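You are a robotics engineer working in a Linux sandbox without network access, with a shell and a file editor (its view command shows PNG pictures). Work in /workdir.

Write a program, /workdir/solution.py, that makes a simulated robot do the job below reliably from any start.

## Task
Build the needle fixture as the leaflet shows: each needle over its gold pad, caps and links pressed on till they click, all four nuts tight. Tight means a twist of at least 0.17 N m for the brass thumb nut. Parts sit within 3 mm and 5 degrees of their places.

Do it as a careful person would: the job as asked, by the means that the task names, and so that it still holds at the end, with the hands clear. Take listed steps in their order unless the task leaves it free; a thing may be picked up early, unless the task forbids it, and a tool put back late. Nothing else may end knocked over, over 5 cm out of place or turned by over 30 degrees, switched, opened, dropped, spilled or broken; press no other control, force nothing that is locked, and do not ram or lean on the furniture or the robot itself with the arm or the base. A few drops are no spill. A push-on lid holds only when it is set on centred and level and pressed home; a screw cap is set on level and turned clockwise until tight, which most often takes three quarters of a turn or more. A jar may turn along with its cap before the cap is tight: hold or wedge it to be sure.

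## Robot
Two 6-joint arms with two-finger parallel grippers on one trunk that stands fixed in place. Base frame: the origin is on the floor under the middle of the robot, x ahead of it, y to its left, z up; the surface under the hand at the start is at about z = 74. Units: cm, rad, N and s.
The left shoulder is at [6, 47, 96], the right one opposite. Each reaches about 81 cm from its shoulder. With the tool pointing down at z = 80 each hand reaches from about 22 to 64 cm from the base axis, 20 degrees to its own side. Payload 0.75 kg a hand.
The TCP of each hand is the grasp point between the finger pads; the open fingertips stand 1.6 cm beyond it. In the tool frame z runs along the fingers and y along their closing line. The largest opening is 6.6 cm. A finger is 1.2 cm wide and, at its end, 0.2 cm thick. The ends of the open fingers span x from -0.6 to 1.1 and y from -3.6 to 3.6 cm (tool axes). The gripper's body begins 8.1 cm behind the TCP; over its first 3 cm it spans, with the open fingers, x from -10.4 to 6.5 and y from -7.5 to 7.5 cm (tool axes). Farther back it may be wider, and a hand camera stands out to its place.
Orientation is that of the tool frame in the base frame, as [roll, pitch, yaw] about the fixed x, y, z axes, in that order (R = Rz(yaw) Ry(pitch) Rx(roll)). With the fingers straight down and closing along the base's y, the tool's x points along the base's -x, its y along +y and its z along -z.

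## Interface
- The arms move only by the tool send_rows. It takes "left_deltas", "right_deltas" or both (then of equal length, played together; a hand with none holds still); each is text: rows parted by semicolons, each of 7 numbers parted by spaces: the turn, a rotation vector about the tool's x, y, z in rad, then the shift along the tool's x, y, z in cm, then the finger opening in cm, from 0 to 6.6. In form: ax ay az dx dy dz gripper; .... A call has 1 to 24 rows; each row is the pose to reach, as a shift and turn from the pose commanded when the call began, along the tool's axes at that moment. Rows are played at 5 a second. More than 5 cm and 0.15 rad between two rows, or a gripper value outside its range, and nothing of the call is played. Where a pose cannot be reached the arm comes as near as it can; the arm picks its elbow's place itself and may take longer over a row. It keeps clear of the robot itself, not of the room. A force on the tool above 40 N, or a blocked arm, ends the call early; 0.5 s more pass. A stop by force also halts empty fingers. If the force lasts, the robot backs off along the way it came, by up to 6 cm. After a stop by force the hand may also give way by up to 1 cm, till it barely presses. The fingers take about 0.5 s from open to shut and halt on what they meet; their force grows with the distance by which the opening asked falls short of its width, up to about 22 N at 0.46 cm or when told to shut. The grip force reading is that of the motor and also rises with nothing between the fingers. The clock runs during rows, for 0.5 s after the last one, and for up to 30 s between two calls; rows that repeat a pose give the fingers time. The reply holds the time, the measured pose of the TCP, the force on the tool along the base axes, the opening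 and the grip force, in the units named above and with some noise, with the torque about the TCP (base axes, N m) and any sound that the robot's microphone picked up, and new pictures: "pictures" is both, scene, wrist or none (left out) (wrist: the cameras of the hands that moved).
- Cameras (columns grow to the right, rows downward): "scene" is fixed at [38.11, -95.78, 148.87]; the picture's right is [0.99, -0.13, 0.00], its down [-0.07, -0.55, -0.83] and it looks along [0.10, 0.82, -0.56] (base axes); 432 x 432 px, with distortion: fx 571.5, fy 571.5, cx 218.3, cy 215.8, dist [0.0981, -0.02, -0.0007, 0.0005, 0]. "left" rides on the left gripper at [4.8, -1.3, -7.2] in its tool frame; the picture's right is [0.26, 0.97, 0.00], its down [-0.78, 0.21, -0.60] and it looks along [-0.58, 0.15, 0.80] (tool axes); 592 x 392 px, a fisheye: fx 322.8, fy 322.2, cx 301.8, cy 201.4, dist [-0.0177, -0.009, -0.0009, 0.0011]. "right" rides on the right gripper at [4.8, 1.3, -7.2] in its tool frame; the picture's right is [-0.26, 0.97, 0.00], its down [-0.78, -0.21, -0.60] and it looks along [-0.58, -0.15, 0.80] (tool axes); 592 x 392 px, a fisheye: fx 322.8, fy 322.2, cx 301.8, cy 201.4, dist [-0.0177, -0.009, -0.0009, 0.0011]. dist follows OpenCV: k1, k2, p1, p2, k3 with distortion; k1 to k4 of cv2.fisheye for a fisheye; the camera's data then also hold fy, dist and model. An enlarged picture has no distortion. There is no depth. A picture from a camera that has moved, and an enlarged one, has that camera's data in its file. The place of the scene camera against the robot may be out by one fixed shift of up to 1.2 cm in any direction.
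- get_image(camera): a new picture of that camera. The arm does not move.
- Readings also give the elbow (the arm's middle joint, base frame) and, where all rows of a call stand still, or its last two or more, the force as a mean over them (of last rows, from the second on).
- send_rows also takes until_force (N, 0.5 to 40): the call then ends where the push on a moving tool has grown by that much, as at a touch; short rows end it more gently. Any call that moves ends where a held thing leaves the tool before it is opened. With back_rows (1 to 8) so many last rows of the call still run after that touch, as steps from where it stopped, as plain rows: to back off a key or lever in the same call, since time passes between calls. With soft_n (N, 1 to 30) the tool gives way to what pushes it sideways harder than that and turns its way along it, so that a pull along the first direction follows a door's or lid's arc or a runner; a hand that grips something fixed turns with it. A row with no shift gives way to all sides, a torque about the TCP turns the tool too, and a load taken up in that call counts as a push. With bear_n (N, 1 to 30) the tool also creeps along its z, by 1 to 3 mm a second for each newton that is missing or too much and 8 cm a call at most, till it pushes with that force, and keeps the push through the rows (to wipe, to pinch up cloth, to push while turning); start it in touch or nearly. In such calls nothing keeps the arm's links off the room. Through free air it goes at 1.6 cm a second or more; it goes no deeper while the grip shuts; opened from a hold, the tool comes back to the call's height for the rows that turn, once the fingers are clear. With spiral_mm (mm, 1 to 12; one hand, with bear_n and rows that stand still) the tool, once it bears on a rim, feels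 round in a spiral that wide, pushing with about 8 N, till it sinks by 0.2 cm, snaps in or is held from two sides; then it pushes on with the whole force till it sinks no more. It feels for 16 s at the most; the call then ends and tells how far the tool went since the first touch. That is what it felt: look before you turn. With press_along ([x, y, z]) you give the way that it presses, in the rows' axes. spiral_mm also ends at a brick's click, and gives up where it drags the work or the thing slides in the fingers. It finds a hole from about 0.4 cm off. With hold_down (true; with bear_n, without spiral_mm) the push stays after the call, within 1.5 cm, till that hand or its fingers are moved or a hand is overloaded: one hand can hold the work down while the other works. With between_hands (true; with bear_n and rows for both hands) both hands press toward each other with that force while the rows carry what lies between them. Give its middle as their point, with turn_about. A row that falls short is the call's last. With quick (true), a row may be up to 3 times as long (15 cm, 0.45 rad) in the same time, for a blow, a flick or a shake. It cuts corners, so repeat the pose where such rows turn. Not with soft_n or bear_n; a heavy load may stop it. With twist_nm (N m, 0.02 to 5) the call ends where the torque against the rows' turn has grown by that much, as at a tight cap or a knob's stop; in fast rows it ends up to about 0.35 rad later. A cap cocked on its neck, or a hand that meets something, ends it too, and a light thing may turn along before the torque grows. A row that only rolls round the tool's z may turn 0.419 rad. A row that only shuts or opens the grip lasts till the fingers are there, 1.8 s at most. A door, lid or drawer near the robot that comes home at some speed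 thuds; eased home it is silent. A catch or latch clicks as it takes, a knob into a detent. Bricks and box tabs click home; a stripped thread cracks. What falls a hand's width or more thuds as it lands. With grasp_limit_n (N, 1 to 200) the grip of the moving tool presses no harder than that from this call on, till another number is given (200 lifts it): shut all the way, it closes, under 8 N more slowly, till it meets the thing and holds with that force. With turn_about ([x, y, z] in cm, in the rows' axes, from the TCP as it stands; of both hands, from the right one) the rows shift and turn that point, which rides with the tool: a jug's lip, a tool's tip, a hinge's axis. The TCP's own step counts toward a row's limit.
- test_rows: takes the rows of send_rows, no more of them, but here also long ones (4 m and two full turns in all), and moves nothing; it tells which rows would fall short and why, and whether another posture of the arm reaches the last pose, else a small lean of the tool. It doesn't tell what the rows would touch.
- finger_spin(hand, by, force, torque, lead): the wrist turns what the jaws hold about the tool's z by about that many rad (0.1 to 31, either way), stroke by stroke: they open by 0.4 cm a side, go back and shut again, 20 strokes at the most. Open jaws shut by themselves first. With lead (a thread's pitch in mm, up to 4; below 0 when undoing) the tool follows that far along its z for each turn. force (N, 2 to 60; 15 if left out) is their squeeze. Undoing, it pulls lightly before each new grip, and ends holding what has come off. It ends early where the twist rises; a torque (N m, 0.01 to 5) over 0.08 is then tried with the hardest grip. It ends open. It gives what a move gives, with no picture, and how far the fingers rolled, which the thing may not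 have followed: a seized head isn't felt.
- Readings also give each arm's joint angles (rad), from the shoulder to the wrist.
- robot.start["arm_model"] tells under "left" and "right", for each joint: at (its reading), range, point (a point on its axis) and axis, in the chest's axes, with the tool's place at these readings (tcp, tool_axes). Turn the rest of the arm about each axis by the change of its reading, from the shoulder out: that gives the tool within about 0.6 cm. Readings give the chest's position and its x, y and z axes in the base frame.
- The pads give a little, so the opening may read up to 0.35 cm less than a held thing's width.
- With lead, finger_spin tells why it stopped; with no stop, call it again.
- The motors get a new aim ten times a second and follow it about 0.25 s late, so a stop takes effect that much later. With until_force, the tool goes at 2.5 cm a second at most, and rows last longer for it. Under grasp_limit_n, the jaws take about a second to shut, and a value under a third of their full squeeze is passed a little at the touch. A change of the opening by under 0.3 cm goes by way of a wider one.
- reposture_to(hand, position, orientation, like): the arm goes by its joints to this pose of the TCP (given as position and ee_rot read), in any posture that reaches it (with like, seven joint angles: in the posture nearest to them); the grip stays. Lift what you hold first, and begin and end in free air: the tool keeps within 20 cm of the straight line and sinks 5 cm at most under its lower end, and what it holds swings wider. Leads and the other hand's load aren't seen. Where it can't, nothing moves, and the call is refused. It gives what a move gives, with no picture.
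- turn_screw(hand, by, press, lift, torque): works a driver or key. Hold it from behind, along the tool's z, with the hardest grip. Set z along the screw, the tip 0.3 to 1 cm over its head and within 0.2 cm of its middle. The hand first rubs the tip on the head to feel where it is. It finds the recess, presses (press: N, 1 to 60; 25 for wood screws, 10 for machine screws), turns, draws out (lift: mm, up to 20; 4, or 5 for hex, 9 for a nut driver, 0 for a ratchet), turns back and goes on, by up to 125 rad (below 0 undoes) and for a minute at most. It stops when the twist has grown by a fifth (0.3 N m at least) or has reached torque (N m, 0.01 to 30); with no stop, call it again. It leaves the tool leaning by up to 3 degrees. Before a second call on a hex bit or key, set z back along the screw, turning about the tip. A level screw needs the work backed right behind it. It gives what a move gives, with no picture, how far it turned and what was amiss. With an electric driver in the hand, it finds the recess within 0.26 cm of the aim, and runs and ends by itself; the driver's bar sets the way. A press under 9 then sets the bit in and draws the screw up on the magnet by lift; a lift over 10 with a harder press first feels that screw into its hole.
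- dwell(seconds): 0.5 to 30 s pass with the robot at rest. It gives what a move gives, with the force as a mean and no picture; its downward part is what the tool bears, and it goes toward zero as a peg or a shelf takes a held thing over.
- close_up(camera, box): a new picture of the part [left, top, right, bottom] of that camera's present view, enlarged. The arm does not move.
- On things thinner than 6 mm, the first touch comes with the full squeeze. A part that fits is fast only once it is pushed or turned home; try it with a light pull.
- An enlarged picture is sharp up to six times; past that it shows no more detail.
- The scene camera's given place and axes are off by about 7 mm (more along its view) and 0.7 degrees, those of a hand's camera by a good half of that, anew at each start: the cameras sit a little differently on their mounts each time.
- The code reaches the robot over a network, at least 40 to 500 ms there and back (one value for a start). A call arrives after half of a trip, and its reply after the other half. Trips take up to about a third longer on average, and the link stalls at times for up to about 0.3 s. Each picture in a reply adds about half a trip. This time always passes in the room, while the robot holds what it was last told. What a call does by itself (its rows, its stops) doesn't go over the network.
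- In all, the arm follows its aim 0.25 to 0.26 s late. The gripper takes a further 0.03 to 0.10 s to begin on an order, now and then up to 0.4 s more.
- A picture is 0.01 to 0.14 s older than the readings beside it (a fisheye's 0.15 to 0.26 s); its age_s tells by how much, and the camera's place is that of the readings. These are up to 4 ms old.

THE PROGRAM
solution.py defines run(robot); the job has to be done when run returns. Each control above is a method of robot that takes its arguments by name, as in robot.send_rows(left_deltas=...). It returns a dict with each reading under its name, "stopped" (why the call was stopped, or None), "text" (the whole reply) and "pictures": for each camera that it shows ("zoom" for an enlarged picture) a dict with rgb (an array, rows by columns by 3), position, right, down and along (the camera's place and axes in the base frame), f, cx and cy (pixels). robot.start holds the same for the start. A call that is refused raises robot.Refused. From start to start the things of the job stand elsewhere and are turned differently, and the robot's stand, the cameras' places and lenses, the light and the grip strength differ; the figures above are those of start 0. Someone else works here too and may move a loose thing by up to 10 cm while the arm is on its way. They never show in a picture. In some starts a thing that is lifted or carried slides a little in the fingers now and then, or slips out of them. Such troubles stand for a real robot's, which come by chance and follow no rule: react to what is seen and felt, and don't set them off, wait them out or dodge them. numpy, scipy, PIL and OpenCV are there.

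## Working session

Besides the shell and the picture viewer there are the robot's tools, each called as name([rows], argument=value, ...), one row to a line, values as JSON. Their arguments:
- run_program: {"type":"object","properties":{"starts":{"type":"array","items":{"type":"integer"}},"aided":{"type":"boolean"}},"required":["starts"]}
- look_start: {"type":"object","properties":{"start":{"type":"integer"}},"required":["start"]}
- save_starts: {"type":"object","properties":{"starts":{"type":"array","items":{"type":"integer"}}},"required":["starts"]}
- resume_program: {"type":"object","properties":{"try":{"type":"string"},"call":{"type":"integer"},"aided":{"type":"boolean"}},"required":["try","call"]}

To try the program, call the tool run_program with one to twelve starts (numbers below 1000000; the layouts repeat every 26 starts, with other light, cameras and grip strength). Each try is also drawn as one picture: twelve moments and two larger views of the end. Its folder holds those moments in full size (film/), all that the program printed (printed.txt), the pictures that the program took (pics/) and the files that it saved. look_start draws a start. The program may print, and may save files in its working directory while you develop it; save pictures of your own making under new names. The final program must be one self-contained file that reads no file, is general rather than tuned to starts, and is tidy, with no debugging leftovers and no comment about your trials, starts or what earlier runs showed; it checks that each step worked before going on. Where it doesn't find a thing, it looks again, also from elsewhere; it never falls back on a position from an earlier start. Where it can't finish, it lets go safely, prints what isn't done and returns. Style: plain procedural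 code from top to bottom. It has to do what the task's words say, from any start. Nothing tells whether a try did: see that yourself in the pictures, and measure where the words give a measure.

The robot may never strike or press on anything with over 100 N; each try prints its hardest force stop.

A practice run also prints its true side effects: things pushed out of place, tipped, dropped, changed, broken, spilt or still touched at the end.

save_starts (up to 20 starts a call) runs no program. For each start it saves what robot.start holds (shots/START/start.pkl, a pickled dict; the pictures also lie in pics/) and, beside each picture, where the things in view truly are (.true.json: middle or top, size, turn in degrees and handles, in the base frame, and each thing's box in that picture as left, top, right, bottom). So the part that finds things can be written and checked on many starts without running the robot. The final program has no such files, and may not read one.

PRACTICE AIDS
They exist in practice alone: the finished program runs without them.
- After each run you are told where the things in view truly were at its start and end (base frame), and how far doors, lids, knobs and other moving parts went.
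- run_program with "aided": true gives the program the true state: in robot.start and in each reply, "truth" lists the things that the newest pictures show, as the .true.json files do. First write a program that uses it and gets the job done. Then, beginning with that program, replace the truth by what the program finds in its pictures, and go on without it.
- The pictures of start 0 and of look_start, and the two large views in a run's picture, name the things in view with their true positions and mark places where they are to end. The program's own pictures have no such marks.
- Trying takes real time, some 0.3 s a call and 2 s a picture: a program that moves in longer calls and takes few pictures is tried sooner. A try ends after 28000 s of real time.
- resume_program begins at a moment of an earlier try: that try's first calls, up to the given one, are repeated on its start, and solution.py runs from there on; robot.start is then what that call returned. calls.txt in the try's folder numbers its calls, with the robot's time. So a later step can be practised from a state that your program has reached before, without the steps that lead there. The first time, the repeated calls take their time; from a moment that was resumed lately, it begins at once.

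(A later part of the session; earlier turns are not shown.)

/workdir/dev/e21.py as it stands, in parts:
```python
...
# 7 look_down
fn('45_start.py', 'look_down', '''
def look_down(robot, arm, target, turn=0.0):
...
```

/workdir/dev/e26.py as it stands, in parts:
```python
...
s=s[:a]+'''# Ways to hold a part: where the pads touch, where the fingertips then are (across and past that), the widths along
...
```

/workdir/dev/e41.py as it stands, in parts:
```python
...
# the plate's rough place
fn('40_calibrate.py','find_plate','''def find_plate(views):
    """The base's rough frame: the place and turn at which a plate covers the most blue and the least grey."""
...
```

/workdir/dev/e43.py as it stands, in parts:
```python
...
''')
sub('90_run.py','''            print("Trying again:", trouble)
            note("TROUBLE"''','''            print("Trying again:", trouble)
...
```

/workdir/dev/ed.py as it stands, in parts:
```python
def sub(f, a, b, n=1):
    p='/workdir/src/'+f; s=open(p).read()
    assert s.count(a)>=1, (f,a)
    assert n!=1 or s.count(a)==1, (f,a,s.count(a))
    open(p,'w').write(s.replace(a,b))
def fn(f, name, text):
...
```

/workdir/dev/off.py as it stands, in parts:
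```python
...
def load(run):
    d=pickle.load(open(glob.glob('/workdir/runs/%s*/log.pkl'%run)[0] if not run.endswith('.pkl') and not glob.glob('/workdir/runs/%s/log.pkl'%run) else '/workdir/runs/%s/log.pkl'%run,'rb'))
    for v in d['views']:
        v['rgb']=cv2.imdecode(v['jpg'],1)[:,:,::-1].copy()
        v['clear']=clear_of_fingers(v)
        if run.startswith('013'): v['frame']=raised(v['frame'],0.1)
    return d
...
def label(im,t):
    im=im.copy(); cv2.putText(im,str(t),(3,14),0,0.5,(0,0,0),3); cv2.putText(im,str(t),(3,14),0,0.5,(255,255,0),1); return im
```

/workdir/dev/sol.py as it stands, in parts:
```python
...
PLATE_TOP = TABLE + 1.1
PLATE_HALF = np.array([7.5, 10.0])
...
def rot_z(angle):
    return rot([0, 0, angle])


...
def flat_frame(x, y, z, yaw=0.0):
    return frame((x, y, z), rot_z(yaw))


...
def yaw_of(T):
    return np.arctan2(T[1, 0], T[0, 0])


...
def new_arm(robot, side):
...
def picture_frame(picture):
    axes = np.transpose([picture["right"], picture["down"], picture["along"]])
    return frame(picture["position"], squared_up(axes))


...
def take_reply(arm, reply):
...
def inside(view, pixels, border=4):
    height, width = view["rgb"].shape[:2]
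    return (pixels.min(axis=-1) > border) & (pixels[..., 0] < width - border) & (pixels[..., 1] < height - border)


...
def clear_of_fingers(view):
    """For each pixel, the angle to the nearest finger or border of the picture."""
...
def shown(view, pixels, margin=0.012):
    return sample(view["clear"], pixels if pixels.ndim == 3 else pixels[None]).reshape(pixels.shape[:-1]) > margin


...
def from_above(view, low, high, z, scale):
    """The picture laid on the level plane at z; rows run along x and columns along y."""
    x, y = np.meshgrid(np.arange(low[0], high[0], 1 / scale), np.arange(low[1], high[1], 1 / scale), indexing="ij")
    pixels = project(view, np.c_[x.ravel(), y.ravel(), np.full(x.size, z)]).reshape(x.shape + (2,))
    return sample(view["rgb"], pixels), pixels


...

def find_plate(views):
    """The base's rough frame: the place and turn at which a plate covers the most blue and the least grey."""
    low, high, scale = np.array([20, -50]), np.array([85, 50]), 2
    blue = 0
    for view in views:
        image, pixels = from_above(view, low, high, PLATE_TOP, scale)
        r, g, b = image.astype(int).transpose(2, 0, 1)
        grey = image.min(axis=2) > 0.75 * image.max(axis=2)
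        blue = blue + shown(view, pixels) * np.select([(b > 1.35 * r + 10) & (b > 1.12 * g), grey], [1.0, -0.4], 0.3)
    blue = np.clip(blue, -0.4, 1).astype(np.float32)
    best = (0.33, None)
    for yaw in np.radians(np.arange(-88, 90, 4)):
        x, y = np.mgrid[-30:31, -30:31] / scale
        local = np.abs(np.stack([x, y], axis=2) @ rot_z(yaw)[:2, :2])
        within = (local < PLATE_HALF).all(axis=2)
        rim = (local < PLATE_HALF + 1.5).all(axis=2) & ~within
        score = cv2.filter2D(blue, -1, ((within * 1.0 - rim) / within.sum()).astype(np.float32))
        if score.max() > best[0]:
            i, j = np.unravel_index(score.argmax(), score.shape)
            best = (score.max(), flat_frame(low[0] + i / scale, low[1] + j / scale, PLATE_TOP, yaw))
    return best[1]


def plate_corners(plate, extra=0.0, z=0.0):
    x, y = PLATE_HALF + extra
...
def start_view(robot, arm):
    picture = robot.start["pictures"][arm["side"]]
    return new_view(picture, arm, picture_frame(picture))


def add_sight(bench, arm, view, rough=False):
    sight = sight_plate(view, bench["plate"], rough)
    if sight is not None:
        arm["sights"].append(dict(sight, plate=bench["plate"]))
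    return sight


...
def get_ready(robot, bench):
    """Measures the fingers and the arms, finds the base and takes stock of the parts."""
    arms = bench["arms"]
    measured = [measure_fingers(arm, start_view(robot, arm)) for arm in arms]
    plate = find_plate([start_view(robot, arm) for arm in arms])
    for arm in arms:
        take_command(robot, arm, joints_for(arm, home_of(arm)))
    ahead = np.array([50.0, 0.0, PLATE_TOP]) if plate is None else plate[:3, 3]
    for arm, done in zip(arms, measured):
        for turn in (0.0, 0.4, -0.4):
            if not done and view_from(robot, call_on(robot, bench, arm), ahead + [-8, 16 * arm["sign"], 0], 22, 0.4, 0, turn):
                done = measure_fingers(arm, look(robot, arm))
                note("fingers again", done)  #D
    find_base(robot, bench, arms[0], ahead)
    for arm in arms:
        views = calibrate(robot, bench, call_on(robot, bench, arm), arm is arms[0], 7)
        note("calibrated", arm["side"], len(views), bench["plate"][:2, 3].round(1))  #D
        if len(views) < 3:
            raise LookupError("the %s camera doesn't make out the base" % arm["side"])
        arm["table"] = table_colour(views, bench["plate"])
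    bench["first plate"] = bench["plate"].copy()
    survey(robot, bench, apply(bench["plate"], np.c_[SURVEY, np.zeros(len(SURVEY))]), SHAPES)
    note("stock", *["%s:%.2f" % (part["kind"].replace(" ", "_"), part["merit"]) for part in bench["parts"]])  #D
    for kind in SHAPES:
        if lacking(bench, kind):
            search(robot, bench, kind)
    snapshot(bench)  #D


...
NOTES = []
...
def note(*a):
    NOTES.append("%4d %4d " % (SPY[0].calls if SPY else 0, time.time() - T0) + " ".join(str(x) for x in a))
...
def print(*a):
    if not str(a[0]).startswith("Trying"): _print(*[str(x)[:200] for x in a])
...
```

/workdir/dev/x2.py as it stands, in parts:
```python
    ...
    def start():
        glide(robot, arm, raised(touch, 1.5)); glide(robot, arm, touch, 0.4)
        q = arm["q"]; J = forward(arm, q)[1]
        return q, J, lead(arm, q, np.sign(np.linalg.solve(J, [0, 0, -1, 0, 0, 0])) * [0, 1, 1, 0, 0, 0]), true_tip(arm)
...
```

save_starts(starts=[61,26,27,28,29,30,31,32,33,34,35,36,37,38,39,40,41,42,43,44])

```text
shots/61: start.pkl, pics/000_scene.true.json, pics/000_right.true.json, pics/000_left.true.json
shots/26: start.pkl, pics/000_scene.true.json, pics/000_right.true.json, pics/000_left.true.json
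shots/27: start.pkl, pics/000_scene.true.json, pics/000_right.true.json, pics/000_left.true.json
shots/28: start.pkl, pics/000_scene.true.json, pics/000_right.true.json, pics/000_left.true.json
shots/29: start.pkl, pics/000_scene.true.json, pics/000_right.true.json, pics/000_left.true.json
shots/30: start.pkl, pics/000_scene.true.json, pics/000_right.true.json, pics/000_left.true.json
shots/31: start.pkl, pics/000_scene.true.json, pics/000_right.true.json, pics/000_left.true.json
shots/32: start.pkl, pics/000_scene.true.json, pics/000_right.true.json, pics/000_left.true.json
shots/33: start.pkl, pics/000_scene.true.json, pics/000_right.true.json, pics/000_left.true.json
shots/34: start.pkl, pics/000_scene.true.json, pics/000_right.true.json, pics/000_left.true.json
shots/35: start.pkl, pics/000_scene.true.json, pics/000_right.true.json, pics/000_left.true.json
shots/36: start.pkl, pics/000_scene.true.json, pics/000_right.true.json, pics/000_left.true.json
shots/37: start.pkl, pics/000_scene.true.json, pics/000_right.true.json, pics/000_left.true.json
shots/38: start.pkl, pics/000_scene.true.json, pics/000_right.true.json, pics/000_left.true.json
shots/39: start.pkl, pics/000_scene.true.json, pics/000_right.true.json, pics/000_left.true.json
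shots/40: start.pkl, pics/000_scene.true.json, pics/000_right.true.json, pics/000_left.true.json
shots/41: start.pkl, pics/000_scene.true.json, pics/000_right.true.json, pics/000_left.true.json
shots/42: start.pkl, pics/000_scene.true.json, pics/000_right.true.json, pics/000_left.true.json
shots/43: start.pkl, pics/000_scene.true.json, pics/000_right.true.json, pics/000_left.true.json
shots/44: start.pkl, pics/000_scene.true.json, pics/000_right.true.json, pics/000_left.true.json
```

save_starts(starts=[2600,2601,2602,2603,2604,2605,2606,2607,2608,2609,2610,2611,2612,2613,2614,2615,2616,2617,2618,2619])

```text
shots/2600: start.pkl, pics/000_scene.true.json, pics/000_right.true.json, pics/000_left.true.json
shots/2601: start.pkl, pics/000_scene.true.json, pics/000_right.true.json, pics/000_left.true.json
shots/2602: start.pkl, pics/000_scene.true.json, pics/000_right.true.json, pics/000_left.true.json
shots/2603: start.pkl, pics/000_scene.true.json, pics/000_right.true.json, pics/000_left.true.json
shots/2604: start.pkl, pics/000_scene.true.json, pics/000_right.true.json, pics/000_left.true.json
shots/2605: start.pkl, pics/000_scene.true.json, pics/000_right.true.json, pics/000_left.true.json
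shots/2606: start.pkl, pics/000_scene.true.json, pics/000_right.true.json, pics/000_left.true.json
shots/2607: start.pkl, pics/000_scene.true.json, pics/000_right.true.json, pics/000_left.true.json
shots/2608: start.pkl, pics/000_scene.true.json, pics/000_right.true.json, pics/000_left.true.json
shots/2609: start.pkl, pics/000_scene.true.json, pics/000_right.true.json, pics/000_left.true.json
shots/2610: start.pkl, pics/000_scene.true.json, pics/000_right.true.json, pics/000_left.true.json
shots/2611: start.pkl, pics/000_scene.true.json, pics/000_right.true.json, pics/000_left.true.json
shots/2612: start.pkl, pics/000_scene.true.json, pics/000_right.true.json, pics/000_left.true.json
shots/2613: start.pkl, pics/000_scene.true.json, pics/000_right.true.json, pics/000_left.true.json
shots/2614: start.pkl, pics/000_scene.true.json, pics/000_right.true.json, pics/000_left.true.json
shots/2615: start.pkl, pics/000_scene.true.json, pics/000_right.true.json, pics/000_left.true.json
shots/2616: start.pkl, pics/000_scene.true.json, pics/000_right.true.json, pics/000_left.true.json
shots/2617: start.pkl, pics/000_scene.true.json, pics/000_right.true.json, pics/000_left.true.json
shots/2618: start.pkl, pics/000_scene.true.json, pics/000_right.true.json, pics/000_left.true.json
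shots/2619: start.pkl, pics/000_scene.true.json, pics/000_right.true.json, pics/000_left.true.json
```

save_starts(starts=[2626,2627,2628,2629,2630,2631,2632,2633,2634,2635,2636,2637,2638,2639,2640,2641,2642,2643,2644,2645])

```text
shots/2626: start.pkl, pics/000_scene.true.json, pics/000_right.true.json, pics/000_left.true.json
shots/2627: start.pkl, pics/000_scene.true.json, pics/000_right.true.json, pics/000_left.true.json
shots/2628: start.pkl, pics/000_scene.true.json, pics/000_right.true.json, pics/000_left.true.json
shots/2629: start.pkl, pics/000_scene.true.json, pics/000_right.true.json, pics/000_left.true.json
shots/2630: start.pkl, pics/000_scene.true.json, pics/000_right.true.json, pics/000_left.true.json
shots/2631: start.pkl, pics/000_scene.true.json, pics/000_right.true.json, pics/000_left.true.json
shots/2632: start.pkl, pics/000_scene.true.json, pics/000_right.true.json, pics/000_left.true.json
shots/2633: start.pkl, pics/000_scene.true.json, pics/000_right.true.json, pics/000_left.true.json
shots/2634: start.pkl, pics/000_scene.true.json, pics/000_right.true.json, pics/000_left.true.json
shots/2635: start.pkl, pics/000_scene.true.json, pics/000_right.true.json, pics/000_left.true.json
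shots/2636: start.pkl, pics/000_scene.true.json, pics/000_right.true.json, pics/000_left.true.json
shots/2637: start.pkl, pics/000_scene.true.json, pics/000_right.true.json, pics/000_left.true.json
shots/2638: start.pkl, pics/000_scene.true.json, pics/000_right.true.json, pics/000_left.true.json
shots/2639: start.pkl, pics/000_scene.true.json, pics/000_right.true.json, pics/000_left.true.json
shots/2640: start.pkl, pics/000_scene.true.json, pics/000_right.true.json, pics/000_left.true.json
shots/2641: start.pkl, pics/000_scene.true.json, pics/000_right.true.json, pics/000_left.true.json
shots/2642: start.pkl, pics/000_scene.true.json, pics/000_right.true.json, pics/000_left.true.json
shots/2643: start.pkl, pics/000_scene.true.json, pics/000_right.true.json, pics/000_left.true.json
shots/2644: start.pkl, pics/000_scene.true.json, pics/000_right.true.json, pics/000_left.true.json
shots/2645: start.pkl, pics/000_scene.true.json, pics/000_right.true.json, pics/000_left.true.json
```

```bash
cd /workdir/dev; cat ../src/10_geom.py ../src/20_arm.py
```

```text
# ---------------------------------------------------------------- geometry

def rot(vector):
    return cv2.Rodrigues(np.asarray(vector, float))[0]


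def rot_z(angle):
    return rot([0, 0, angle])


def rot_vector(R):
    return Rotation.from_matrix(R).as_rotvec()


def frame(p=(0, 0, 0), R=None):
    T = np.eye(4)
    T[:3, 3] = p
    if R is not None:
        T[:3, :3] = R
    return T


def flat_frame(x, y, z, yaw=0.0):
    return frame((x, y, z), rot_z(yaw))


def step_frame(x):
    """The frame that shifts by x[:3] and turns by x[3:6]."""
    return frame(x[:3], rot(x[3:6]))


def frame_step(T):
    return np.r_[T[:3, 3], rot_vector(T[:3, :3])]


def shifted(T, shift):
    return frame(T[:3, 3] + shift, T[:3, :3])


def raised(T, height):
    return shifted(T, np.array([0, 0, height]))


def apply(T, points):
    return np.asarray(points, float) @ T[:3, :3].T + T[:3, 3]


def yaw_of(T):
    return np.arctan2(T[1, 0], T[0, 0])


def lean_of(T):
    return np.arccos(np.clip(T[2, 2], -1, 1))


def wrap(angle):
    return (angle + np.pi) % (2 * np.pi) - np.pi


def squared_up(R):
    u, _, v = np.linalg.svd(np.asarray(R, float))
    return u @ v


def blend(A, B, t):
    turn = rot_vector(A[:3, :3].T @ B[:3, :3])
    return frame(A[:3, 3] + t * (B[:3, 3] - A[:3, 3]), A[:3, :3] @ rot(t * turn))


def hand_frame(tip, yaw=0.0, lean=0.0):
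    """Fingertips at tip, pointing down and leaning forward along the heading yaw."""
    return frame(tip, rot_z(yaw) @ rot([0, -lean, 0]) @ np.diag([-1.0, 1.0, -1.0]))


def solve(residual, x, scale, rounds=4, step=1e-5):
    """Least squares on residual(x) = (misses, priors), trusting misses over scale less; gives x and its information."""
    x = np.array(x, float)
    for _ in range(rounds):
        misses, priors = residual(x)
        r = np.r_[misses, priors]
        weight = np.r_[1 / np.sqrt(1 + (misses / scale) ** 2), np.ones(len(priors))]
        J = np.array([(np.concatenate(residual(x + step * e)) - r) * weight / step for e in np.eye(len(x))]).T
        x = x - np.linalg.lstsq(J, r * weight, rcond=None)[0]
    return x, J.T @ J


# ---------------------------------------------------------------- arm model

def new_arm(robot, side):
    start = robot.start
    model = start["arm_model"][side]
    chest = np.array(start["chest position"], float)
    axes = np.array(model["axis"], float)[JOINTS]
    tool = frame(np.array(model["tcp"]) + chest, squared_up(np.transpose(model["tool_axes"])))
    picture = start["pictures"][side]
    arm = {
        "side": side, "sign": 1 if side == "left" else -1,
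        "zero": np.array(model["at"])[JOINTS], "range": np.array(model["range"])[JOINTS],
        "points": np.array(model["point"])[JOINTS] + chest,
        "axes": axes / np.linalg.norm(axes, axis=1, keepdims=True),
        "tool": tool, "aim": tool, "q": np.array(model["at"])[JOINTS], "grip": OPEN,
        "lens": {key: picture[key] for key in ("f", "fy", "cx", "cy", "dist", "model")},
        "size": picture["rgb"].shape[1::-1],
        "mounts": [inv(tool) @ picture_frame(picture)],
        "errors": np.zeros(len(ERROR_SPREAD)), "sights": [],
        "width": OPEN, "held": None, "adrift": True, "clicked": False,
    }
    arm["mount"] = arm["mounts"][0]
    arm["tip"] = inv(arm["mount"]) @ frame(TIP_IN_TOOL)
    return arm


def picture_frame(picture):
    axes = np.transpose([picture["right"], picture["down"], picture["along"]])
    return frame(picture["position"], squared_up(axes))


def forward(arm, q):
    """The tool's frame as the motors read it, and its Jacobian."""
    R, t = np.eye(3), np.zeros(3)
    axes, points = np.empty((6, 3)), np.empty((6, 3))
    for j, turn in enumerate(q - arm["zero"]):
        axis, point = arm["axes"][j], arm["points"][j]
        axes[j], points[j] = R @ axis, R @ point + t
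        Q = rot(axis * turn)
        t, R = t + R @ (point - Q @ point), R @ Q
    T = frame(t, R) @ arm["tool"]
    return T, np.r_[np.cross(axes, T[:3, 3] - points).T, axes.T]


def true_camera(arm, q, errors=None):
    """The camera's true frame: joint offsets, sag, the camera's mount and the arm's foot."""
    e = arm["errors"] if errors is None else errors
    T, J = forward(arm, q + e[:6])
    sag = J @ (np.r_[0, e[17:21], 0] * J[2] / 30)
    T = frame(T[:3, 3] + sag[:3], rot(sag[3:]) @ T[:3, :3])
    lean = rot([e[15], e[16], 0])
    shoulder = arm["points"][1]
    return frame(shoulder - lean @ shoulder + e[12:15], lean) @ T @ step_frame(e[6:12]) @ arm["mount"]


def true_tip(arm, q=None):
    """The frame midway between the fingertips, with the tool's axes."""
    return true_camera(arm, arm["q"] if q is None else q) @ arm["tip"]


def rough_joints(arm, tips):
    """Joint readings, elbow up, for any number of fingertip frames, from the lengths of the links."""
    e = arm["errors"]
    tools = tips @ inv(step_frame(e[6:12]) @ arm["mount"] @ arm["tip"])
    shoulder, elbow, wrist = arm["points"][[1, 2, 4]]
    upper, fore, hand = np.linalg.norm([elbow - shoulder, wrist - elbow, arm["tool"][:3, 3] - wrist], axis=1)
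    x, y, z = np.moveaxis(tools[..., :3, 3] - tools[..., :3, 2] * hand - shoulder - e[12:15], -1, 0)
    span = np.sqrt(x * x + y * y + z * z)
    bend = np.arccos(np.clip((span ** 2 - upper ** 2 - fore ** 2) / (2 * upper * fore), -1, 1))
    tilt = np.arccos(z / span) - np.arctan2(fore * np.sin(bend), upper + fore * np.cos(bend))
    offset = np.arccos((elbow - shoulder)[2] / upper) - arm["zero"][1]
    heading = np.arctan2(y, x)
    side = np.stack([-np.sin(heading), np.cos(heading), 0 * x], axis=-1)
    sine = np.sin(tilt + bend)
    along = np.stack([sine * np.cos(heading), sine * np.sin(heading), np.cos(tilt + bend)], axis=-1)
    along, side, up = [(v[..., None] * tools[..., :3, :3]).sum(axis=-2) for v in (along, side, np.cross(along, side))]
    return np.stack([heading * arm["axes"][0, 2], tilt - offset, bend + offset,
                     arm["sign"] * np.arctan2(-side[..., 2], -up[..., 2]), np.arccos(np.clip(along[..., 2], -1, 1)),
                     arm["sign"] * np.arctan2(-along[..., 1], -along[..., 0])], axis=-1) - e[:6]


def read_joints(arm, T, q):
    """Joint angles near q at which the motors read the tool frame T."""
    for _ in range(3):
        T0, J = forward(arm, q)
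        q = q + np.linalg.solve(J, np.r_[T[:3, 3] - T0[:3, 3], rot_vector(T[:3, :3] @ T0[:3, :3].T)])
    return q


def joints_for(arm, tip, near=None):
    """Joint readings that truly put the fingertips at the frame tip, or None."""
    q = rough_joints(arm, tip) if near is None else near
    for _ in range(12 if margin_of(arm, q) > -0.3 else 0):
        T = true_tip(arm, q)
        tool, J = forward(arm, q)
        turn = rot_vector(tip[:3, :3] @ T[:3, :3].T)
        shift = tip[:3, 3] - T[:3, 3] - np.cross(turn, T[:3, 3] - tool[:3, 3])
        change = np.linalg.lstsq(J, np.r_[shift, turn], rcond=None)[0]
        q = q + change * min(1.0, 0.3 / (np.abs(change).max() + 1e-9))
        if np.abs(change).max() < 1e-4:
            return q
    return None


def margin_of(arm, q):
    """How far the joints are from their stops and from a straight elbow or wrist, in rad."""
    if q is None:
        return -1.0
    low = np.maximum(arm["range"][:, 0] + 0.08, [-9, -9, 0.55, -1.9, 0.3, -9])
    high = np.minimum(arm["range"][:, 1] - [0, 0.01, 0, 0, 0.05, 0.08], [9, 9, 9, 1.9, 9, 9])
    return np.minimum(q - low, high - q).min(axis=-1)


# ---------------------------------------------------------------- moving

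def take_reply(arm, reply):
    side = arm["side"]
    tool = frame(reply[side + "_position"], Rotation.from_euler("xyz", reply[side + "_ee_rot"]).as_matrix())
    q = np.array(reply[side + "_joint angles"])[JOINTS]
    T, J = forward(arm, q)
    miss = np.r_[tool[:3, 3] - T[:3, 3], rot_vector(tool[:3, :3] @ T[:3, :3].T), np.zeros(6)]
    weight = np.repeat([100, 1500, 1000, 1000], 3)
    arm["q"] = q + np.linalg.lstsq(np.r_[J, np.eye(6)] * weight[:, None], miss * weight, rcond=None)[0]
    arm["width"] = reply[side + "_grip_width"]
    arm["clicked"] |= "snap" in reply["text"] or "click" in reply["text"]
    arm["reply"] = reply  #D
    if reply["stopped"]:
        arm.update(aim=forward(arm, lead(arm, arm["q"], 0))[0], adrift=True)


def lead(arm, q, way):
    """The command that makes the joints pass q against friction; way runs from -1 to 1 for each."""
    lag = (LAG_LOW + LAG_HIGH) / 2 + way * (LAG_HIGH - LAG_LOW) / 2
    lag[1] *= abs(forward(arm, q)[1][2, 1])
    return q + lag


def send(robot, arm, steps, grips, **options):
    """Sends rows of a shift and a turn each; gives the reason if the call stopped early."""
    rows = [np.r_[step[3:].round(3), step[:3].round(2), round(float(grip), 2)] for step, grip in zip(steps, grips)]
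    text = ";".join(" ".join("%.3f" % value for value in row) for row in rows)
    reply = robot.send_rows(**{arm["side"] + "_deltas": text}, pictures="none", **options)
    arm["aim"] = arm["aim"] @ frame(rows[-1][3:6], rot(rows[-1][:3]))
    arm["grip"] = rows[-1][6]
    take_reply(arm, reply)
    return reply["stopped"]


def play(robot, arm, commands, grip=None):
    """Sends joint commands, with more rows before the first if that is far off."""
    poses = [forward(arm, q)[0] for q in commands]
    gap = frame_step(inv(arm["aim"]) @ poses[0])
    count = int(max(np.linalg.norm(gap[:3]) / 4.5, np.linalg.norm(gap[3:]) / 0.14)) + 1
    poses = [blend(arm["aim"], poses[0], i / count) for i in range(1, count)] + poses
    for first in range(0, len(poses), 24):
        steps = [frame_step(inv(arm["aim"]) @ pose) for pose in poses[first:first + 24]]
        stopped = send(robot, arm, steps, [arm["grip"] if grip is None else grip] * len(steps))
        if stopped:
            raise RuntimeError(stopped)


def take_command(robot, arm, q):
    """Commands a pose outright, so that the rows that follow start from a known one."""
    T = forward(arm, lead(arm, q, 0))[0]
    angles = Rotation.from_matrix(T[:3, :3]).as_euler("xyz")
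    reply = robot.reposture_to(hand=arm["side"], position=T[:3, 3].tolist(), orientation=angles.tolist(),
                               like=np.insert(q, 2, 0).tolist())
    arm.update(aim=T, adrift=False)
    take_reply(arm, reply)


def commands_along(arm, path, stride, swing=0.13):
    """Rows through the joint path, no longer than stride (cm) and swing (rad)."""
    out = []
    for a, b in zip(path, path[1:]):
        frames = [forward(arm, a + (b - a) * t)[0] for t in np.linspace(0, 1, 5)]
        steps = np.array([frame_step(inv(A) @ B) for A, B in zip(frames, frames[1:])])
        shift, turn = np.linalg.norm(steps[:, :3], axis=1).max(), np.linalg.norm(steps[:, 3:], axis=1).max()
        count = int(np.ceil(max(4 * shift / stride, 4 * turn / swing, 1e-6)))
        way = np.clip((b - a) / 0.002, -1, 1)
        out += [lead(arm, a + (b - a) * (i + 1) / count, way) for i in range(count)]
    return out


def follow(robot, arm, path, stride=4.0, grip=None):
    """Moves from where the arm is through the joint path, and eases off at its end."""
    commands = commands_along(arm, [arm["q"]] + list(path), stride)
    eased = (commands[-1] + lead(arm, path[-1], 0)) / 2
    play(robot, arm, commands + [commands[-1], eased], grip)
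```

```bash
cd /workdir/dev; cat > f1.py <<'E'
from off import *
import json
class R: pass
def start_of(n):
    r=R(); r.start=pickle.load(open('/workdir/shots/%s/start.pkl'%n,'rb')); return r
def base_of(n):
    for c in ('scene','left','right'):
        t=json.load(open('/workdir/shots/%s/pics/000_%s.true.json'%(n,c)))
        t=t if isinstance(t,list) else t.get('things',t)
        for x in t:
            if x['name']=='fixture base': return x
if __name__=='__main__':
    ims=[]
    for n in sorted(os.listdir('/workdir/shots'),key=int):
        r=start_of(n); arms=[new_arm(r,s) for s in ('right','left')]
        for a in arms: take_reply(a,r.start)
        vs=[start_view(r,a) for a in arms]
        p=find_plate(vs); b=base_of(n)
        e=None if p is None else np.linalg.norm(p[:2,3]-b['centre'][:2])
        print(n,int(n)%26,b['centre'][:2],b['yaw']+90,None if p is None else (p[:2,3].round(1),round(e,1),round(np.degrees(yaw_of(p)))), '<<<<' if e is None or e>5 else '')
E
python3 f1.py | awk '{print}' | cut -c1-110
```

```text
0 0 [55.5, -1.5] 0.0 (array([ 71. , -37.5]), np.float64(39.2), 0) <<<<
1 1 [55.5, 8.5] 0.0 (array([ 72. , -28.5]), np.float64(40.5), 0) <<<<
2 2 [60.5, -6.5] 0.0 (array([59.5, -4. ]), np.float64(2.7), -4) 
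3 3 [55.5, -6.5] 0.0 (array([58. , -4.5]), np.float64(3.2), 4) 
4 4 [55.5, -1.5] 0.0 (array([56.5,  2. ]), np.float64(3.6), 8) 
5 5 [55.5, -1.5] 0.0 (array([ 74.5, -35. ]), np.float64(38.5), 0) <<<<
6 6 [55.5, 8.5] 0.0 (array([54. ,  7.5]), np.float64(1.8), -4) 
7 7 [55.5, -1.5] 0.0 (array([ 73. , -37.5]), np.float64(40.0), 0) <<<<
8 8 [55.5, -1.5] 0.0 (array([ 71., -40.]), np.float64(41.5), 0) <<<<
9 9 [55.5, 8.5] 0.0 (array([53.5,  8. ]), np.float64(2.1), 0) 
10 10 [55.5, -1.5] 0.0 (array([54.5, -1. ]), np.float64(1.1), -4) 
11 11 [55.5, 3.5] 0.0 (array([ 81.5, -36. ]), np.float64(47.3), 88) <<<<
12 12 [55.5, -11.5] 0.0 (array([ 55., -13.]), np.float64(1.6), 0) 
13 13 [55.5, 8.5] 0.0 (array([55., 11.]), np.float64(2.5), 0) 
14 14 [55.5, -1.5] 0.0 (array([56.5, -4. ]), np.float64(2.7), -88) 
15 15 [55.5, -1.5] 0.0 (array([ 84. , -41.5]), np.float64(49.1), 88) <<<<
16 16 [55.5, -1.5] 0.0 (array([ 69., -43.]), np.float64(43.6), 0) <<<<
17 17 [50.5, -16.5] 0.0 (array([ 50., -17.]), np.float64(0.7), 0) 
18 18 [55.5, -1.5] 0.0 (array([ 77. , -39.5]), np.float64(43.7), 0) <<<<
19 19 [55.5, -1.5] 0.0 (array([52.5,  1.5]), np.float64(4.2), 0) 
26 0 [55.5, -1.5] 0.0 (array([53., -1.]), np.float64(2.5), 0) 
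27 1 [55.5, 8.5] 0.0 (array([ 71., -28.]), np.float64(39.7), 0) <<<<
28 2 [60.5, -6.5] 0.0 (array([ 83.5, -42. ]), np.float64(42.3), -88) <<<<
29 3 [55.5, -6.5] 0.0 (array([ 73.5, -44.5]), np.float64(42.0), -4) <<<<
30 4 [55.5, -1.5] 0.0 (array([57.,  2.]), np.float64(3.8), 4) 
31 5 [55.5, -1.5] 0.0 (array([ 71. , -31.5]), np.float64(33.8), 0) <<<<
32 6 [55.5, 8.5] 0.0 (array([54. ,  6.5]), np.float64(2.5), -8) 
33 7 [55.5, -1.5] 0.0 (array([ 70. , -38.5]), np.float64(39.7), 0) <<<<
34 8 [55.5, -1.5] 0.0 (array([53. , -1.5]), np.float64(2.5), 0) 
35 9 [55.5, 8.5] 0.0 (array([ 79.5, -28. ]), np.float64(43.7), 0) <<<<
36 10 [55.5, -1.5] 0.0 (array([53.5, -1.5]), np.float64(2.0), 0) 
37 11 [55.5, 3.5] 0.0 (array([ 77. , -36.5]), np.float64(45.4), 0) <<<<
38 12 [55.5, -11.5] 0.0 (array([ 69.5, -50. ]), np.float64(41.0), 0) <<<<
39 13 [55.5, 8.5] 0.0 (array([53.5,  9.5]), np.float64(2.2), -4) 
40 14 [55.5, -1.5] 0.0 (array([56.5, -4. ]), np.float64(2.7), -76) 
41 15 [55.5, -1.5] 0.0 (array([58. , -1.5]), np.float64(2.5), 0) 
42 16 [55.5, -1.5] 0.0 (array([ 72.5, -44. ]), np.float64(45.8), 0) <<<<
43 17 [50.5, -16.5] 0.0 (array([ 50.5, -15. ]), np.float64(1.5), 0) 
44 18 [55.5, -1.5] 0.0 (array([56.5, -1.5]), np.float64(1.0), 88) 
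61 9 [55.5, 8.5] 0.0 (array([ 84.5, -29.5]), np.float64(47.8), -88) <<<<
2600 0 [55.5, -1.5] 0.0 (array([ 72.5, -38. ]), np.float64(40.3), 0) <<<<
2601 1 [55.5, 8.5] 0.0 (array([53.5,  9. ]), np.float64(2.1), 0) 
2602 2 [60.5, -6.5] 0.0 (array([ 84.5, -46. ]), np.float64(46.2), 0) <<<<
2603 3 [55.5, -6.5] 0.0 (array([ 73. , -44.5]), np.float64(41.8), 0) <<<<
2604 4 [55.5, -1.5] 0.0 (array([56.5,  1.5]), np.float64(3.2), 0) 
2605 5 [55.5, -1.5] 0.0 (array([ 76. , -35.5]), np.float64(39.7), 0) <<<<
2606 6 [55.5, 8.5] 0.0 (array([54.5,  7.5]), np.float64(1.4), 0) 
2607 7 [55.5, -1.5] 0.0 (array([ 70. , -36.5]), np.float64(37.9), -4) <<<<
2608 8 [55.5, -1.5] 0.0 (array([ 73. , -38.5]), np.float64(40.9), 0) <<<<
2609 9 [55.5, 8.5] 0.0 (array([53.5,  9. ]), np.float64(2.1), 0) 
2610 10 [55.5, -1.5] 0.0 (array([ 21.5, -44.5]), np.float64(54.8), 0) <<<<
2611 11 [55.5, 3.5] 0.0 (array([ 20., -48.]), np.float64(62.5), -4) <<<<
2612 12 [55.5, -11.5] 0.0 (array([ 73., -50.]), np.float64(42.3), 0) <<<<
2613 13 [55.5, 8.5] 0.0 (array([ 74.5, -26.5]), np.float64(39.8), 0) <<<<
2614 14 [55.5, -1.5] 0.0 (array([55. , -4.5]), np.float64(3.0), -80) 
2615 15 [55.5, -1.5] 0.0 (array([ 80., -42.]), np.float64(47.3), 4) <<<<
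2616 16 [55.5, -1.5] 0.0 (array([55.5, -2.5]), np.float64(1.0), -12) 
2617 17 [50.5, -16.5] 0.0 (array([ 49.5, -16.5]), np.float64(1.0), 0) 
2618 18 [55.5, -1.5] 0.0 (array([ 83.5, -39. ]), np.float64(46.8), -88) <<<<
2619 19 [55.5, -1.5] 0.0 (array([52.5,  1. ]), np.float64(3.9), 0) 
2626 0 [55.5, -1.5] 0.0 (array([54.5, -1. ]), np.float64(1.1), 0) 
2627 1 [55.5, 8.5] 0.0 (array([53.5,  9. ]), np.float64(2.1), 0) 
2628 2 [60.5, -6.5] 0.0 (array([ 84.5, -44.5]), np.float64(44.9), -4) <<<<
2629 3 [55.5, -6.5] 0.0 (array([ 72., -40.]), np.float64(37.3), 0) <<<<
2630 4 [55.5, -1.5] 0.0 (array([ 84.5, -37.5]), np.float64(46.2), 0) <<<<
2631 5 [55.5, -1.5] 0.0 (array([54.5,  1. ]), np.float64(2.7), -16) 
2632 6 [55.5, 8.5] 0.0 (array([53.5,  7.5]), np.float64(2.2), -8) 
2633 7 [55.5, -1.5] 0.0 (array([ 72., -38.]), np.float64(40.1), 0) <<<<
2634 8 [55.5, -1.5] 0.0 (array([54., -1.]), np.float64(1.6), 4) 
2635 9 [55.5, 8.5] 0.0 (array([ 81., -26.]), np.float64(42.9), -88) <<<<
2636 10 [55.5, -1.5] 0.0 (array([ 72., -38.]), np.float64(40.1), 0) <<<<
2637 11 [55.5, 3.5] 0.0 (array([ 20. , -43.5]), np.float64(58.9), -4) <<<<
2638 12 [55.5, -11.5] 0.0 (array([ 53., -16.]), np.float64(5.1), -88) <<<<
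2639 13 [55.5, 8.5] 0.0 (array([ 69.5, -24.5]), np.float64(35.8), 0) <<<<
2640 14 [55.5, -1.5] 0.0 (array([56.5, -4.5]), np.float64(3.2), -88) 
2641 15 [55.5, -1.5] 0.0 (array([59., -2.]), np.float64(3.5), 0) 
2642 16 [55.5, -1.5] 0.0 (array([58.,  1.]), np.float64(3.5), -88) 
2643 17 [50.5, -16.5] 0.0 (array([ 50. , -16.5]), np.float64(0.5), 0) 
2644 18 [55.5, -1.5] 0.0 (array([57., -2.]), np.float64(1.6), 88) 
2645 19 [55.5, -1.5] 0.0 (array([54.5,  2. ]), np.float64(3.6), -12) 
```

```bash
cd /workdir/dev; cat > f2.py <<'E'
from f1 import *
ims=[]
for n in (61,2610,2613,2602,2638,2642):
    r=start_of(n)
    for c in ('scene','left','right'):
        im=r.start['pictures'][c]['rgb']; ims.append(label(cv2.resize(im,(int(im.shape[1]*220/im.shape[0]),220)),n))
rows=[np.hstack(ims[i:i+3]) for i in range(0,len(ims),3)]
im=np.vstack([np.hstack(rows[i:i+2]) for i in range(0,6,2)])
cv2.imwrite('/workdir/pics/m.png',im[:,:,::-1])
print({k:(v if k!='rgb' else 0) for k,v in r.start['pictures']['scene'].items()})
E
python3 f2.py
```

```text
{'position': array([  0.42,  90.5 , 160.12]), 'right': array([-0.913, -0.408,  0.   ]), 'down': array([-0.244,  0.545, -0.802]), 'along': array([ 0.328, -0.732, -0.597]), 'f': 525.4, 'cx': 218.3, 'cy': 215.8, 'fy': 525.4, 'dist': array([ 0.098, -0.02 , -0.001,  0.001,  0.   ]), 'model': 'radial', 'age_s': 0.12, 'rgb': 0}
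```

View /workdir/pics/m.png

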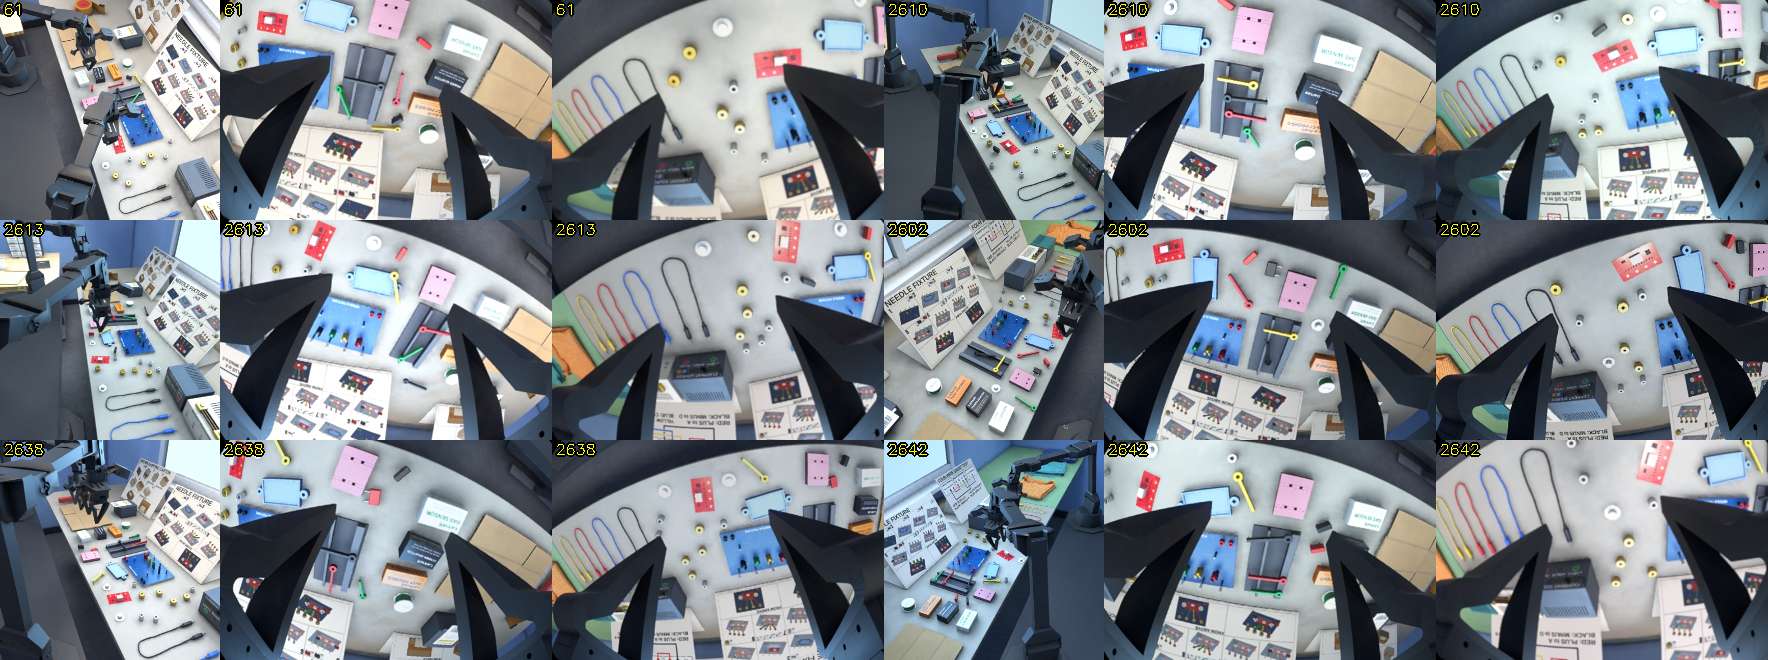

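```bash
cd /workdir/dev; cat > f3.py <<'E'
from f1 import *
out={'scene':[],'hand':[]}
for n in sorted(os.listdir('/workdir/shots'),key=int):
    r=start_of(n); arms=[new_arm(r,s) for s in ('right','left')]
    for a in arms: take_reply(a,r.start)
    vs=[start_view(r,a) for a in arms]
    p=r.start['pictures']['scene']; vs.append(dict(rgb=p['rgb'],f=p['f'],cx=p['cx'],cy=p['cy'],frame=picture_frame(p),clear=np.ones(p['rgb'].shape[:2],np.float32)))
    b=base_of(n)['centre']
    for k,v in enumerate(vs):
        im,px=from_above(v,np.array([20,-50]),np.array([85,50]),PLATE_TOP,2)
        R_,G,B=im.astype(float).transpose(2,0,1); ok=shown(v,px)&inside(v,px)
        x,y=np.meshgrid(np.arange(20,85,.5),np.arange(-50,50,.5),indexing='ij')
        blue=ok&(B>1.35*R_+10)&(B>1.12*G); s=(B-R_)/(B+20)
        on=(abs(x-b[0])<6)&(abs(y-b[1])<8); off=(abs(x-b[0])>12)|(abs(y-b[1])>15)
        out['scene' if k==2 else 'hand'].append((int(n),(blue&on).sum()/on.sum(),np.median(s[blue&on]) if (blue&on).sum()>30 else np.nan,np.percentile(s[blue&off],80) if (blue&off).sum()>300 else np.nan,
            np.median((B-R_)[blue&on]) if (blue&on).sum()>30 else np.nan,np.percentile((B-R_)[blue&off],80) if (blue&off).sum()>300 else np.nan))
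for k,o in out.items():
    o=np.array(o); print(k); print(np.nanpercentile(o[:,1:],[0,5,25,50,75,95,100],axis=0))
E
python3 f3.py
```

```text
scene
[[  0.379   0.303   0.31   53.     43.   ]
 [  0.761   0.486   0.328 100.05   51.94 ]
 [  0.9     0.615   0.346 117.75   61.   ]
 [  0.919   0.683   0.36  128.     71.   ]
 [  0.932   0.721   0.38  136.25   81.8  ]
 [  0.947   0.745   0.419 148.2    99.86 ]
 [  0.957   0.751   0.464 161.    109.   ]]
hand
[[  0.      0.371   0.299  73.     37.   ]
 [  0.      0.407   0.31   97.4    52.1  ]
 [  0.088   0.461   0.334 111.     63.5  ]
 [  0.243   0.491   0.35  119.     69.   ]
 [  0.452   0.529   0.378 126.5    79.   ]
 [  0.726   0.644   0.403 140.     92.5  ]
 [  0.815   0.72    0.438 163.    110.   ]]
```

```bash
cd /workdir/dev; cat > e46.py <<'E'
from ed import *
fn('40_calibrate.py','find_plate','''def find_plate(views):
    """The base's rough frame: the place and turn at which a plate covers the most deep blue and the least grey."""
    low, high, scale = np.array([22, -45]), np.array([78, 45]), 2
    blue = 0
    for view in views:
        image, pixels = from_above(view, low, high, PLATE_TOP, scale)
        r, g, b = image.astype(int).transpose(2, 0, 1)
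        depth = np.clip((b - r) / 100, 0, 1) * np.clip((b - r) / (b + 20) / 0.45, 0, 1)
        grey = image.min(axis=2) > 0.75 * image.max(axis=2)
        blue = blue + shown(view, pixels) * np.select([(b > 1.35 * r + 10) & (b > 1.12 * g), grey], [depth, -0.4], 0.15)
    blue = np.clip(blue, -0.4, 2).astype(np.float32)
    best = (0.25, None)
    for yaw in np.radians(np.arange(-88, 90, 4)):
        x, y = np.mgrid[-30:31, -30:31] / scale
        local = np.abs(np.stack([x, y], axis=2) @ rot_z(yaw)[:2, :2])
        within = (local < PLATE_HALF).all(axis=2)
        rim = (local < PLATE_HALF + 1.5).all(axis=2) & ~within
        score = cv2.filter2D(blue, -1, ((within * 1.0 - rim) / within.sum()).astype(np.float32), borderType=cv2.BORDER_CONSTANT)
        if score.max() > best[0]:
            i, j = np.unravel_index(score.argmax(), score.shape)
            best = (score.max(), flat_frame(low[0] + i / scale, low[1] + j / scale, PLATE_TOP, yaw))
    note("plate score %.2f" % best[0])  #D
    return best[1]
''')
sub('45_start.py','''def add_sight(''','''def scene_view(robot):
    picture = robot.start["pictures"]["scene"]
    view = {key: picture[key] for key in ("rgb", "f", "cx", "cy")}
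    return dict(view, frame=picture_frame(picture), clear=np.pad(np.ones(np.subtract(view["rgb"].shape[:2], 2), np.float32), 1))


def add_sight(''')
sub('90_run.py','find_plate([start_view(robot, arm) for arm in arms])','find_plate([scene_view(robot)] + [start_view(robot, arm) for arm in arms])')
E
python3 e46.py; ./build.sh; cat > f4.py <<'E'
from f1 import *
import sol
res=[]
for n in sorted(os.listdir('/workdir/shots'),key=int):
    r=start_of(n); arms=[new_arm(r,s) for s in ('right','left')]
    for a in arms: take_reply(a,r.start)
    p=find_plate([scene_view(r)]+[start_view(r,a) for a in arms]); b=base_of(n)
    e=99 if p is None else np.linalg.norm(p[:2,3]-b['centre'][:2])
    res.append((int(n),e,float(sol.NOTES[-1].split()[-1])))
res=np.array(res); print(np.percentile(res[:,1:],[0,5,50,95,100],axis=0)); print(res[res[:,1]>3.5])
# logged base views
out=[]
for f in sorted(glob.glob('/workdir/runs/02[3-6]_*/log.pkl')):
    d=pickle.load(open(f,'rb'))
    for v in d['views']:
        if v['tag']=='base' and v.get('model')=='fisheye':
            v['rgb']=cv2.imdecode(v['jpg'],1)[:,:,::-1].copy(); v['clear']=clear_of_fingers(v)
            t=[t for t in (v['truth'] or d['truth'] or []) if t['name']=='fixture base']
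            p=find_plate([v])
            if t: out.append((f.split('/')[3],v['n'],None if p is None else round(np.linalg.norm(p[:2,3]-t[0]['centre'][:2]),1),None if p is None else round(np.degrees(yaw_of(p))-t[0]['yaw']-90),sol.NOTES[-1].split()[-1]))
print(len(out)); print([o for o in out if o[2] is None or o[2]>4 or abs(o[3])>12 or float(o[4])<0.5])
E
python3 f4.py
```

```text
2577 solution.py
[[ 0.     0.42 ]
 [ 0.5    0.88 ]
 [ 1.5    1.3  ]
 [ 3.057  1.6  ]
 [42.617  1.74 ]]
[[ 1.    42.617  0.42 ]
 [16.     3.536  1.08 ]
 [61.     3.536  0.93 ]]
145
[('023_start4', 0, np.float64(4.2), 12, '0.78'), ('024_start19', 86, np.float64(1.5), -1, '0.28'), ('024_start19', 159, np.float64(1.2), 1, '0.33'), ('024_start19', 160, None, None, '0.25'), ('024_start19', 161, np.float64(1.6), -3, '0.43'), ('024_start19', 162, None, None, '0.25'), ('024_start19', 163, None, None, '0.25'), ('024_start19', 164, np.float64(2.1), -7, '0.25'), ('024_start19', 165, None, None, '0.25'), ('024_start19', 166, None, None, '0.25'), ('024_start19', 167, np.float64(1.1), 1, '0.42'), ('024_start28', 195, np.float64(0.4), 0, '0.40'), ('024_start28', 196, np.float64(0.8), 0, '0.35'), ('024_start28', 197, np.float64(0.4), 0, '0.41'), ('024_start32', 178, np.float64(1.9), -2, '0.48'), ('024_start32', 181, np.float64(2.3), 1, '0.44'), ('025_start35', 0, np.float64(1.5), 0, '0.26'), ('025_start35', 1, None, None, '0.25'), ('025_start35', 3, np.float64(33.6), 0, '0.26'), ('025_start35', 5, None, None, '0.25'), ('025_start35', 6, None, None, '0.25'), ('025_start35', 7, None, None, '0.25'), ('025_start37', 0, np.float64(36.2), 0, '0.25'), ('025_start37', 2, np.float64(41.9), 0, '0.28'), ('025_start37', 4, np.float64(34.4), 0, '0.26'), ('025_start37', 6, np.float64(32.4), 0, '0.26'), ('025_start37', 8, np.float64(1.0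), 0, '0.32'), ('025_start37', 10, None, None, '0.25'), ('025_start45', 0, np.float64(4.1), 0, '0.90'), ('025_start59', 0, np.float64(3.8), 0, '0.37'), ('025_start59', 2, np.float64(41.5), 0, '0.27'), ('025_start59', 4, np.float64(32.6), 0, '0.29'), ('025_start59', 6, None, None, '0.25'), ('025_start59', 8, np.float64(1.4), 0, '0.28'), ('025_start59', 10, np.float64(32.6), 0, '0.31'), ('026_start29', 0, None, None, '0.25'), ('026_start29', 1, None, None, '0.25'), ('026_start29', 3, None, None, '0.25'), ('026_start29', 5, None, None, '0.25'), ('026_start29', 6, None, None, '0.25'), ('026_start29', 8, None, None, '0.25'), ('026_start38', 0, np.float64(2.0), 0, '0.38'), ('026_start38', 2, None, None, '0.25'), ('026_start38', 4, np.float64(2.5), 0, '0.43'), ('026_start38', 6, None, None, '0.25'), ('026_start38', 8, None, None, '0.25'), ('026_start38', 10, np.float64(2.5), 0, '0.42'), ('026_start41', 103, np.float64(18.4), -8, '0.70'), ('026_start42', 0, np.float64(3.0), 0, '0.31'), ('026_start42', 1, np.float64(40.3), 0, '0.32'), ('026_start42', 3, np.float64(34.7), 0, '0.32'), ('026_start42', 5, None, None, '0.25'), ('026_start42', 7, None, None, '0.25'), ('026_start42', 9, np.float64(35.2), 0, '0.31'), ('026_start54', 0, None, None, '0.25'), ('026_start54', 2, None, None, '0.25'), ('026_start54', 4, np.float64(1.4), 0, '0.48'), ('026_start61', 0, None, None, '0.25'), ('026_start61', 1, None, None, '0.25'), ('026_start61', 2, None, None, '0.25'), ('026_start61', 3, None, None, '0.25'), ('026_start61', 4, None, None, '0.25'), ('026_start61', 5, None, None, '0.25'), ('026_start61', 6, None, None, '0.25'), ('026_start61', 8, None, None, '0.25'), ('026_start61', 10, np.float64(2.5), 0, '0.30'), ('026_start71', 0, np.float64(4.5), 4, '0.90')]
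```

```bash
cd /workdir/dev; cat > f2.py <<'E'
from f1 import *
ims=[]
for n in (1,):
    r=start_of(n)
    for c in ('scene','left','right'):
        im=r.start['pictures'][c]['rgb']; ims.append(label(cv2.resize(im,(int(im.shape[1]*330/im.shape[0]),330)),n))
d=load('024_start19'); row=np.hstack([cv2.resize(d['views'][i]['rgb'],(442,293)) for i in (86,160,162)])
top=np.hstack(ims); row=cv2.resize(row,(top.shape[1],293))
cv2.imwrite('/workdir/pics/m.png',np.vstack([top,row])[:,:,::-1])
E
python3 f2.py
```

```text
(no output)
```

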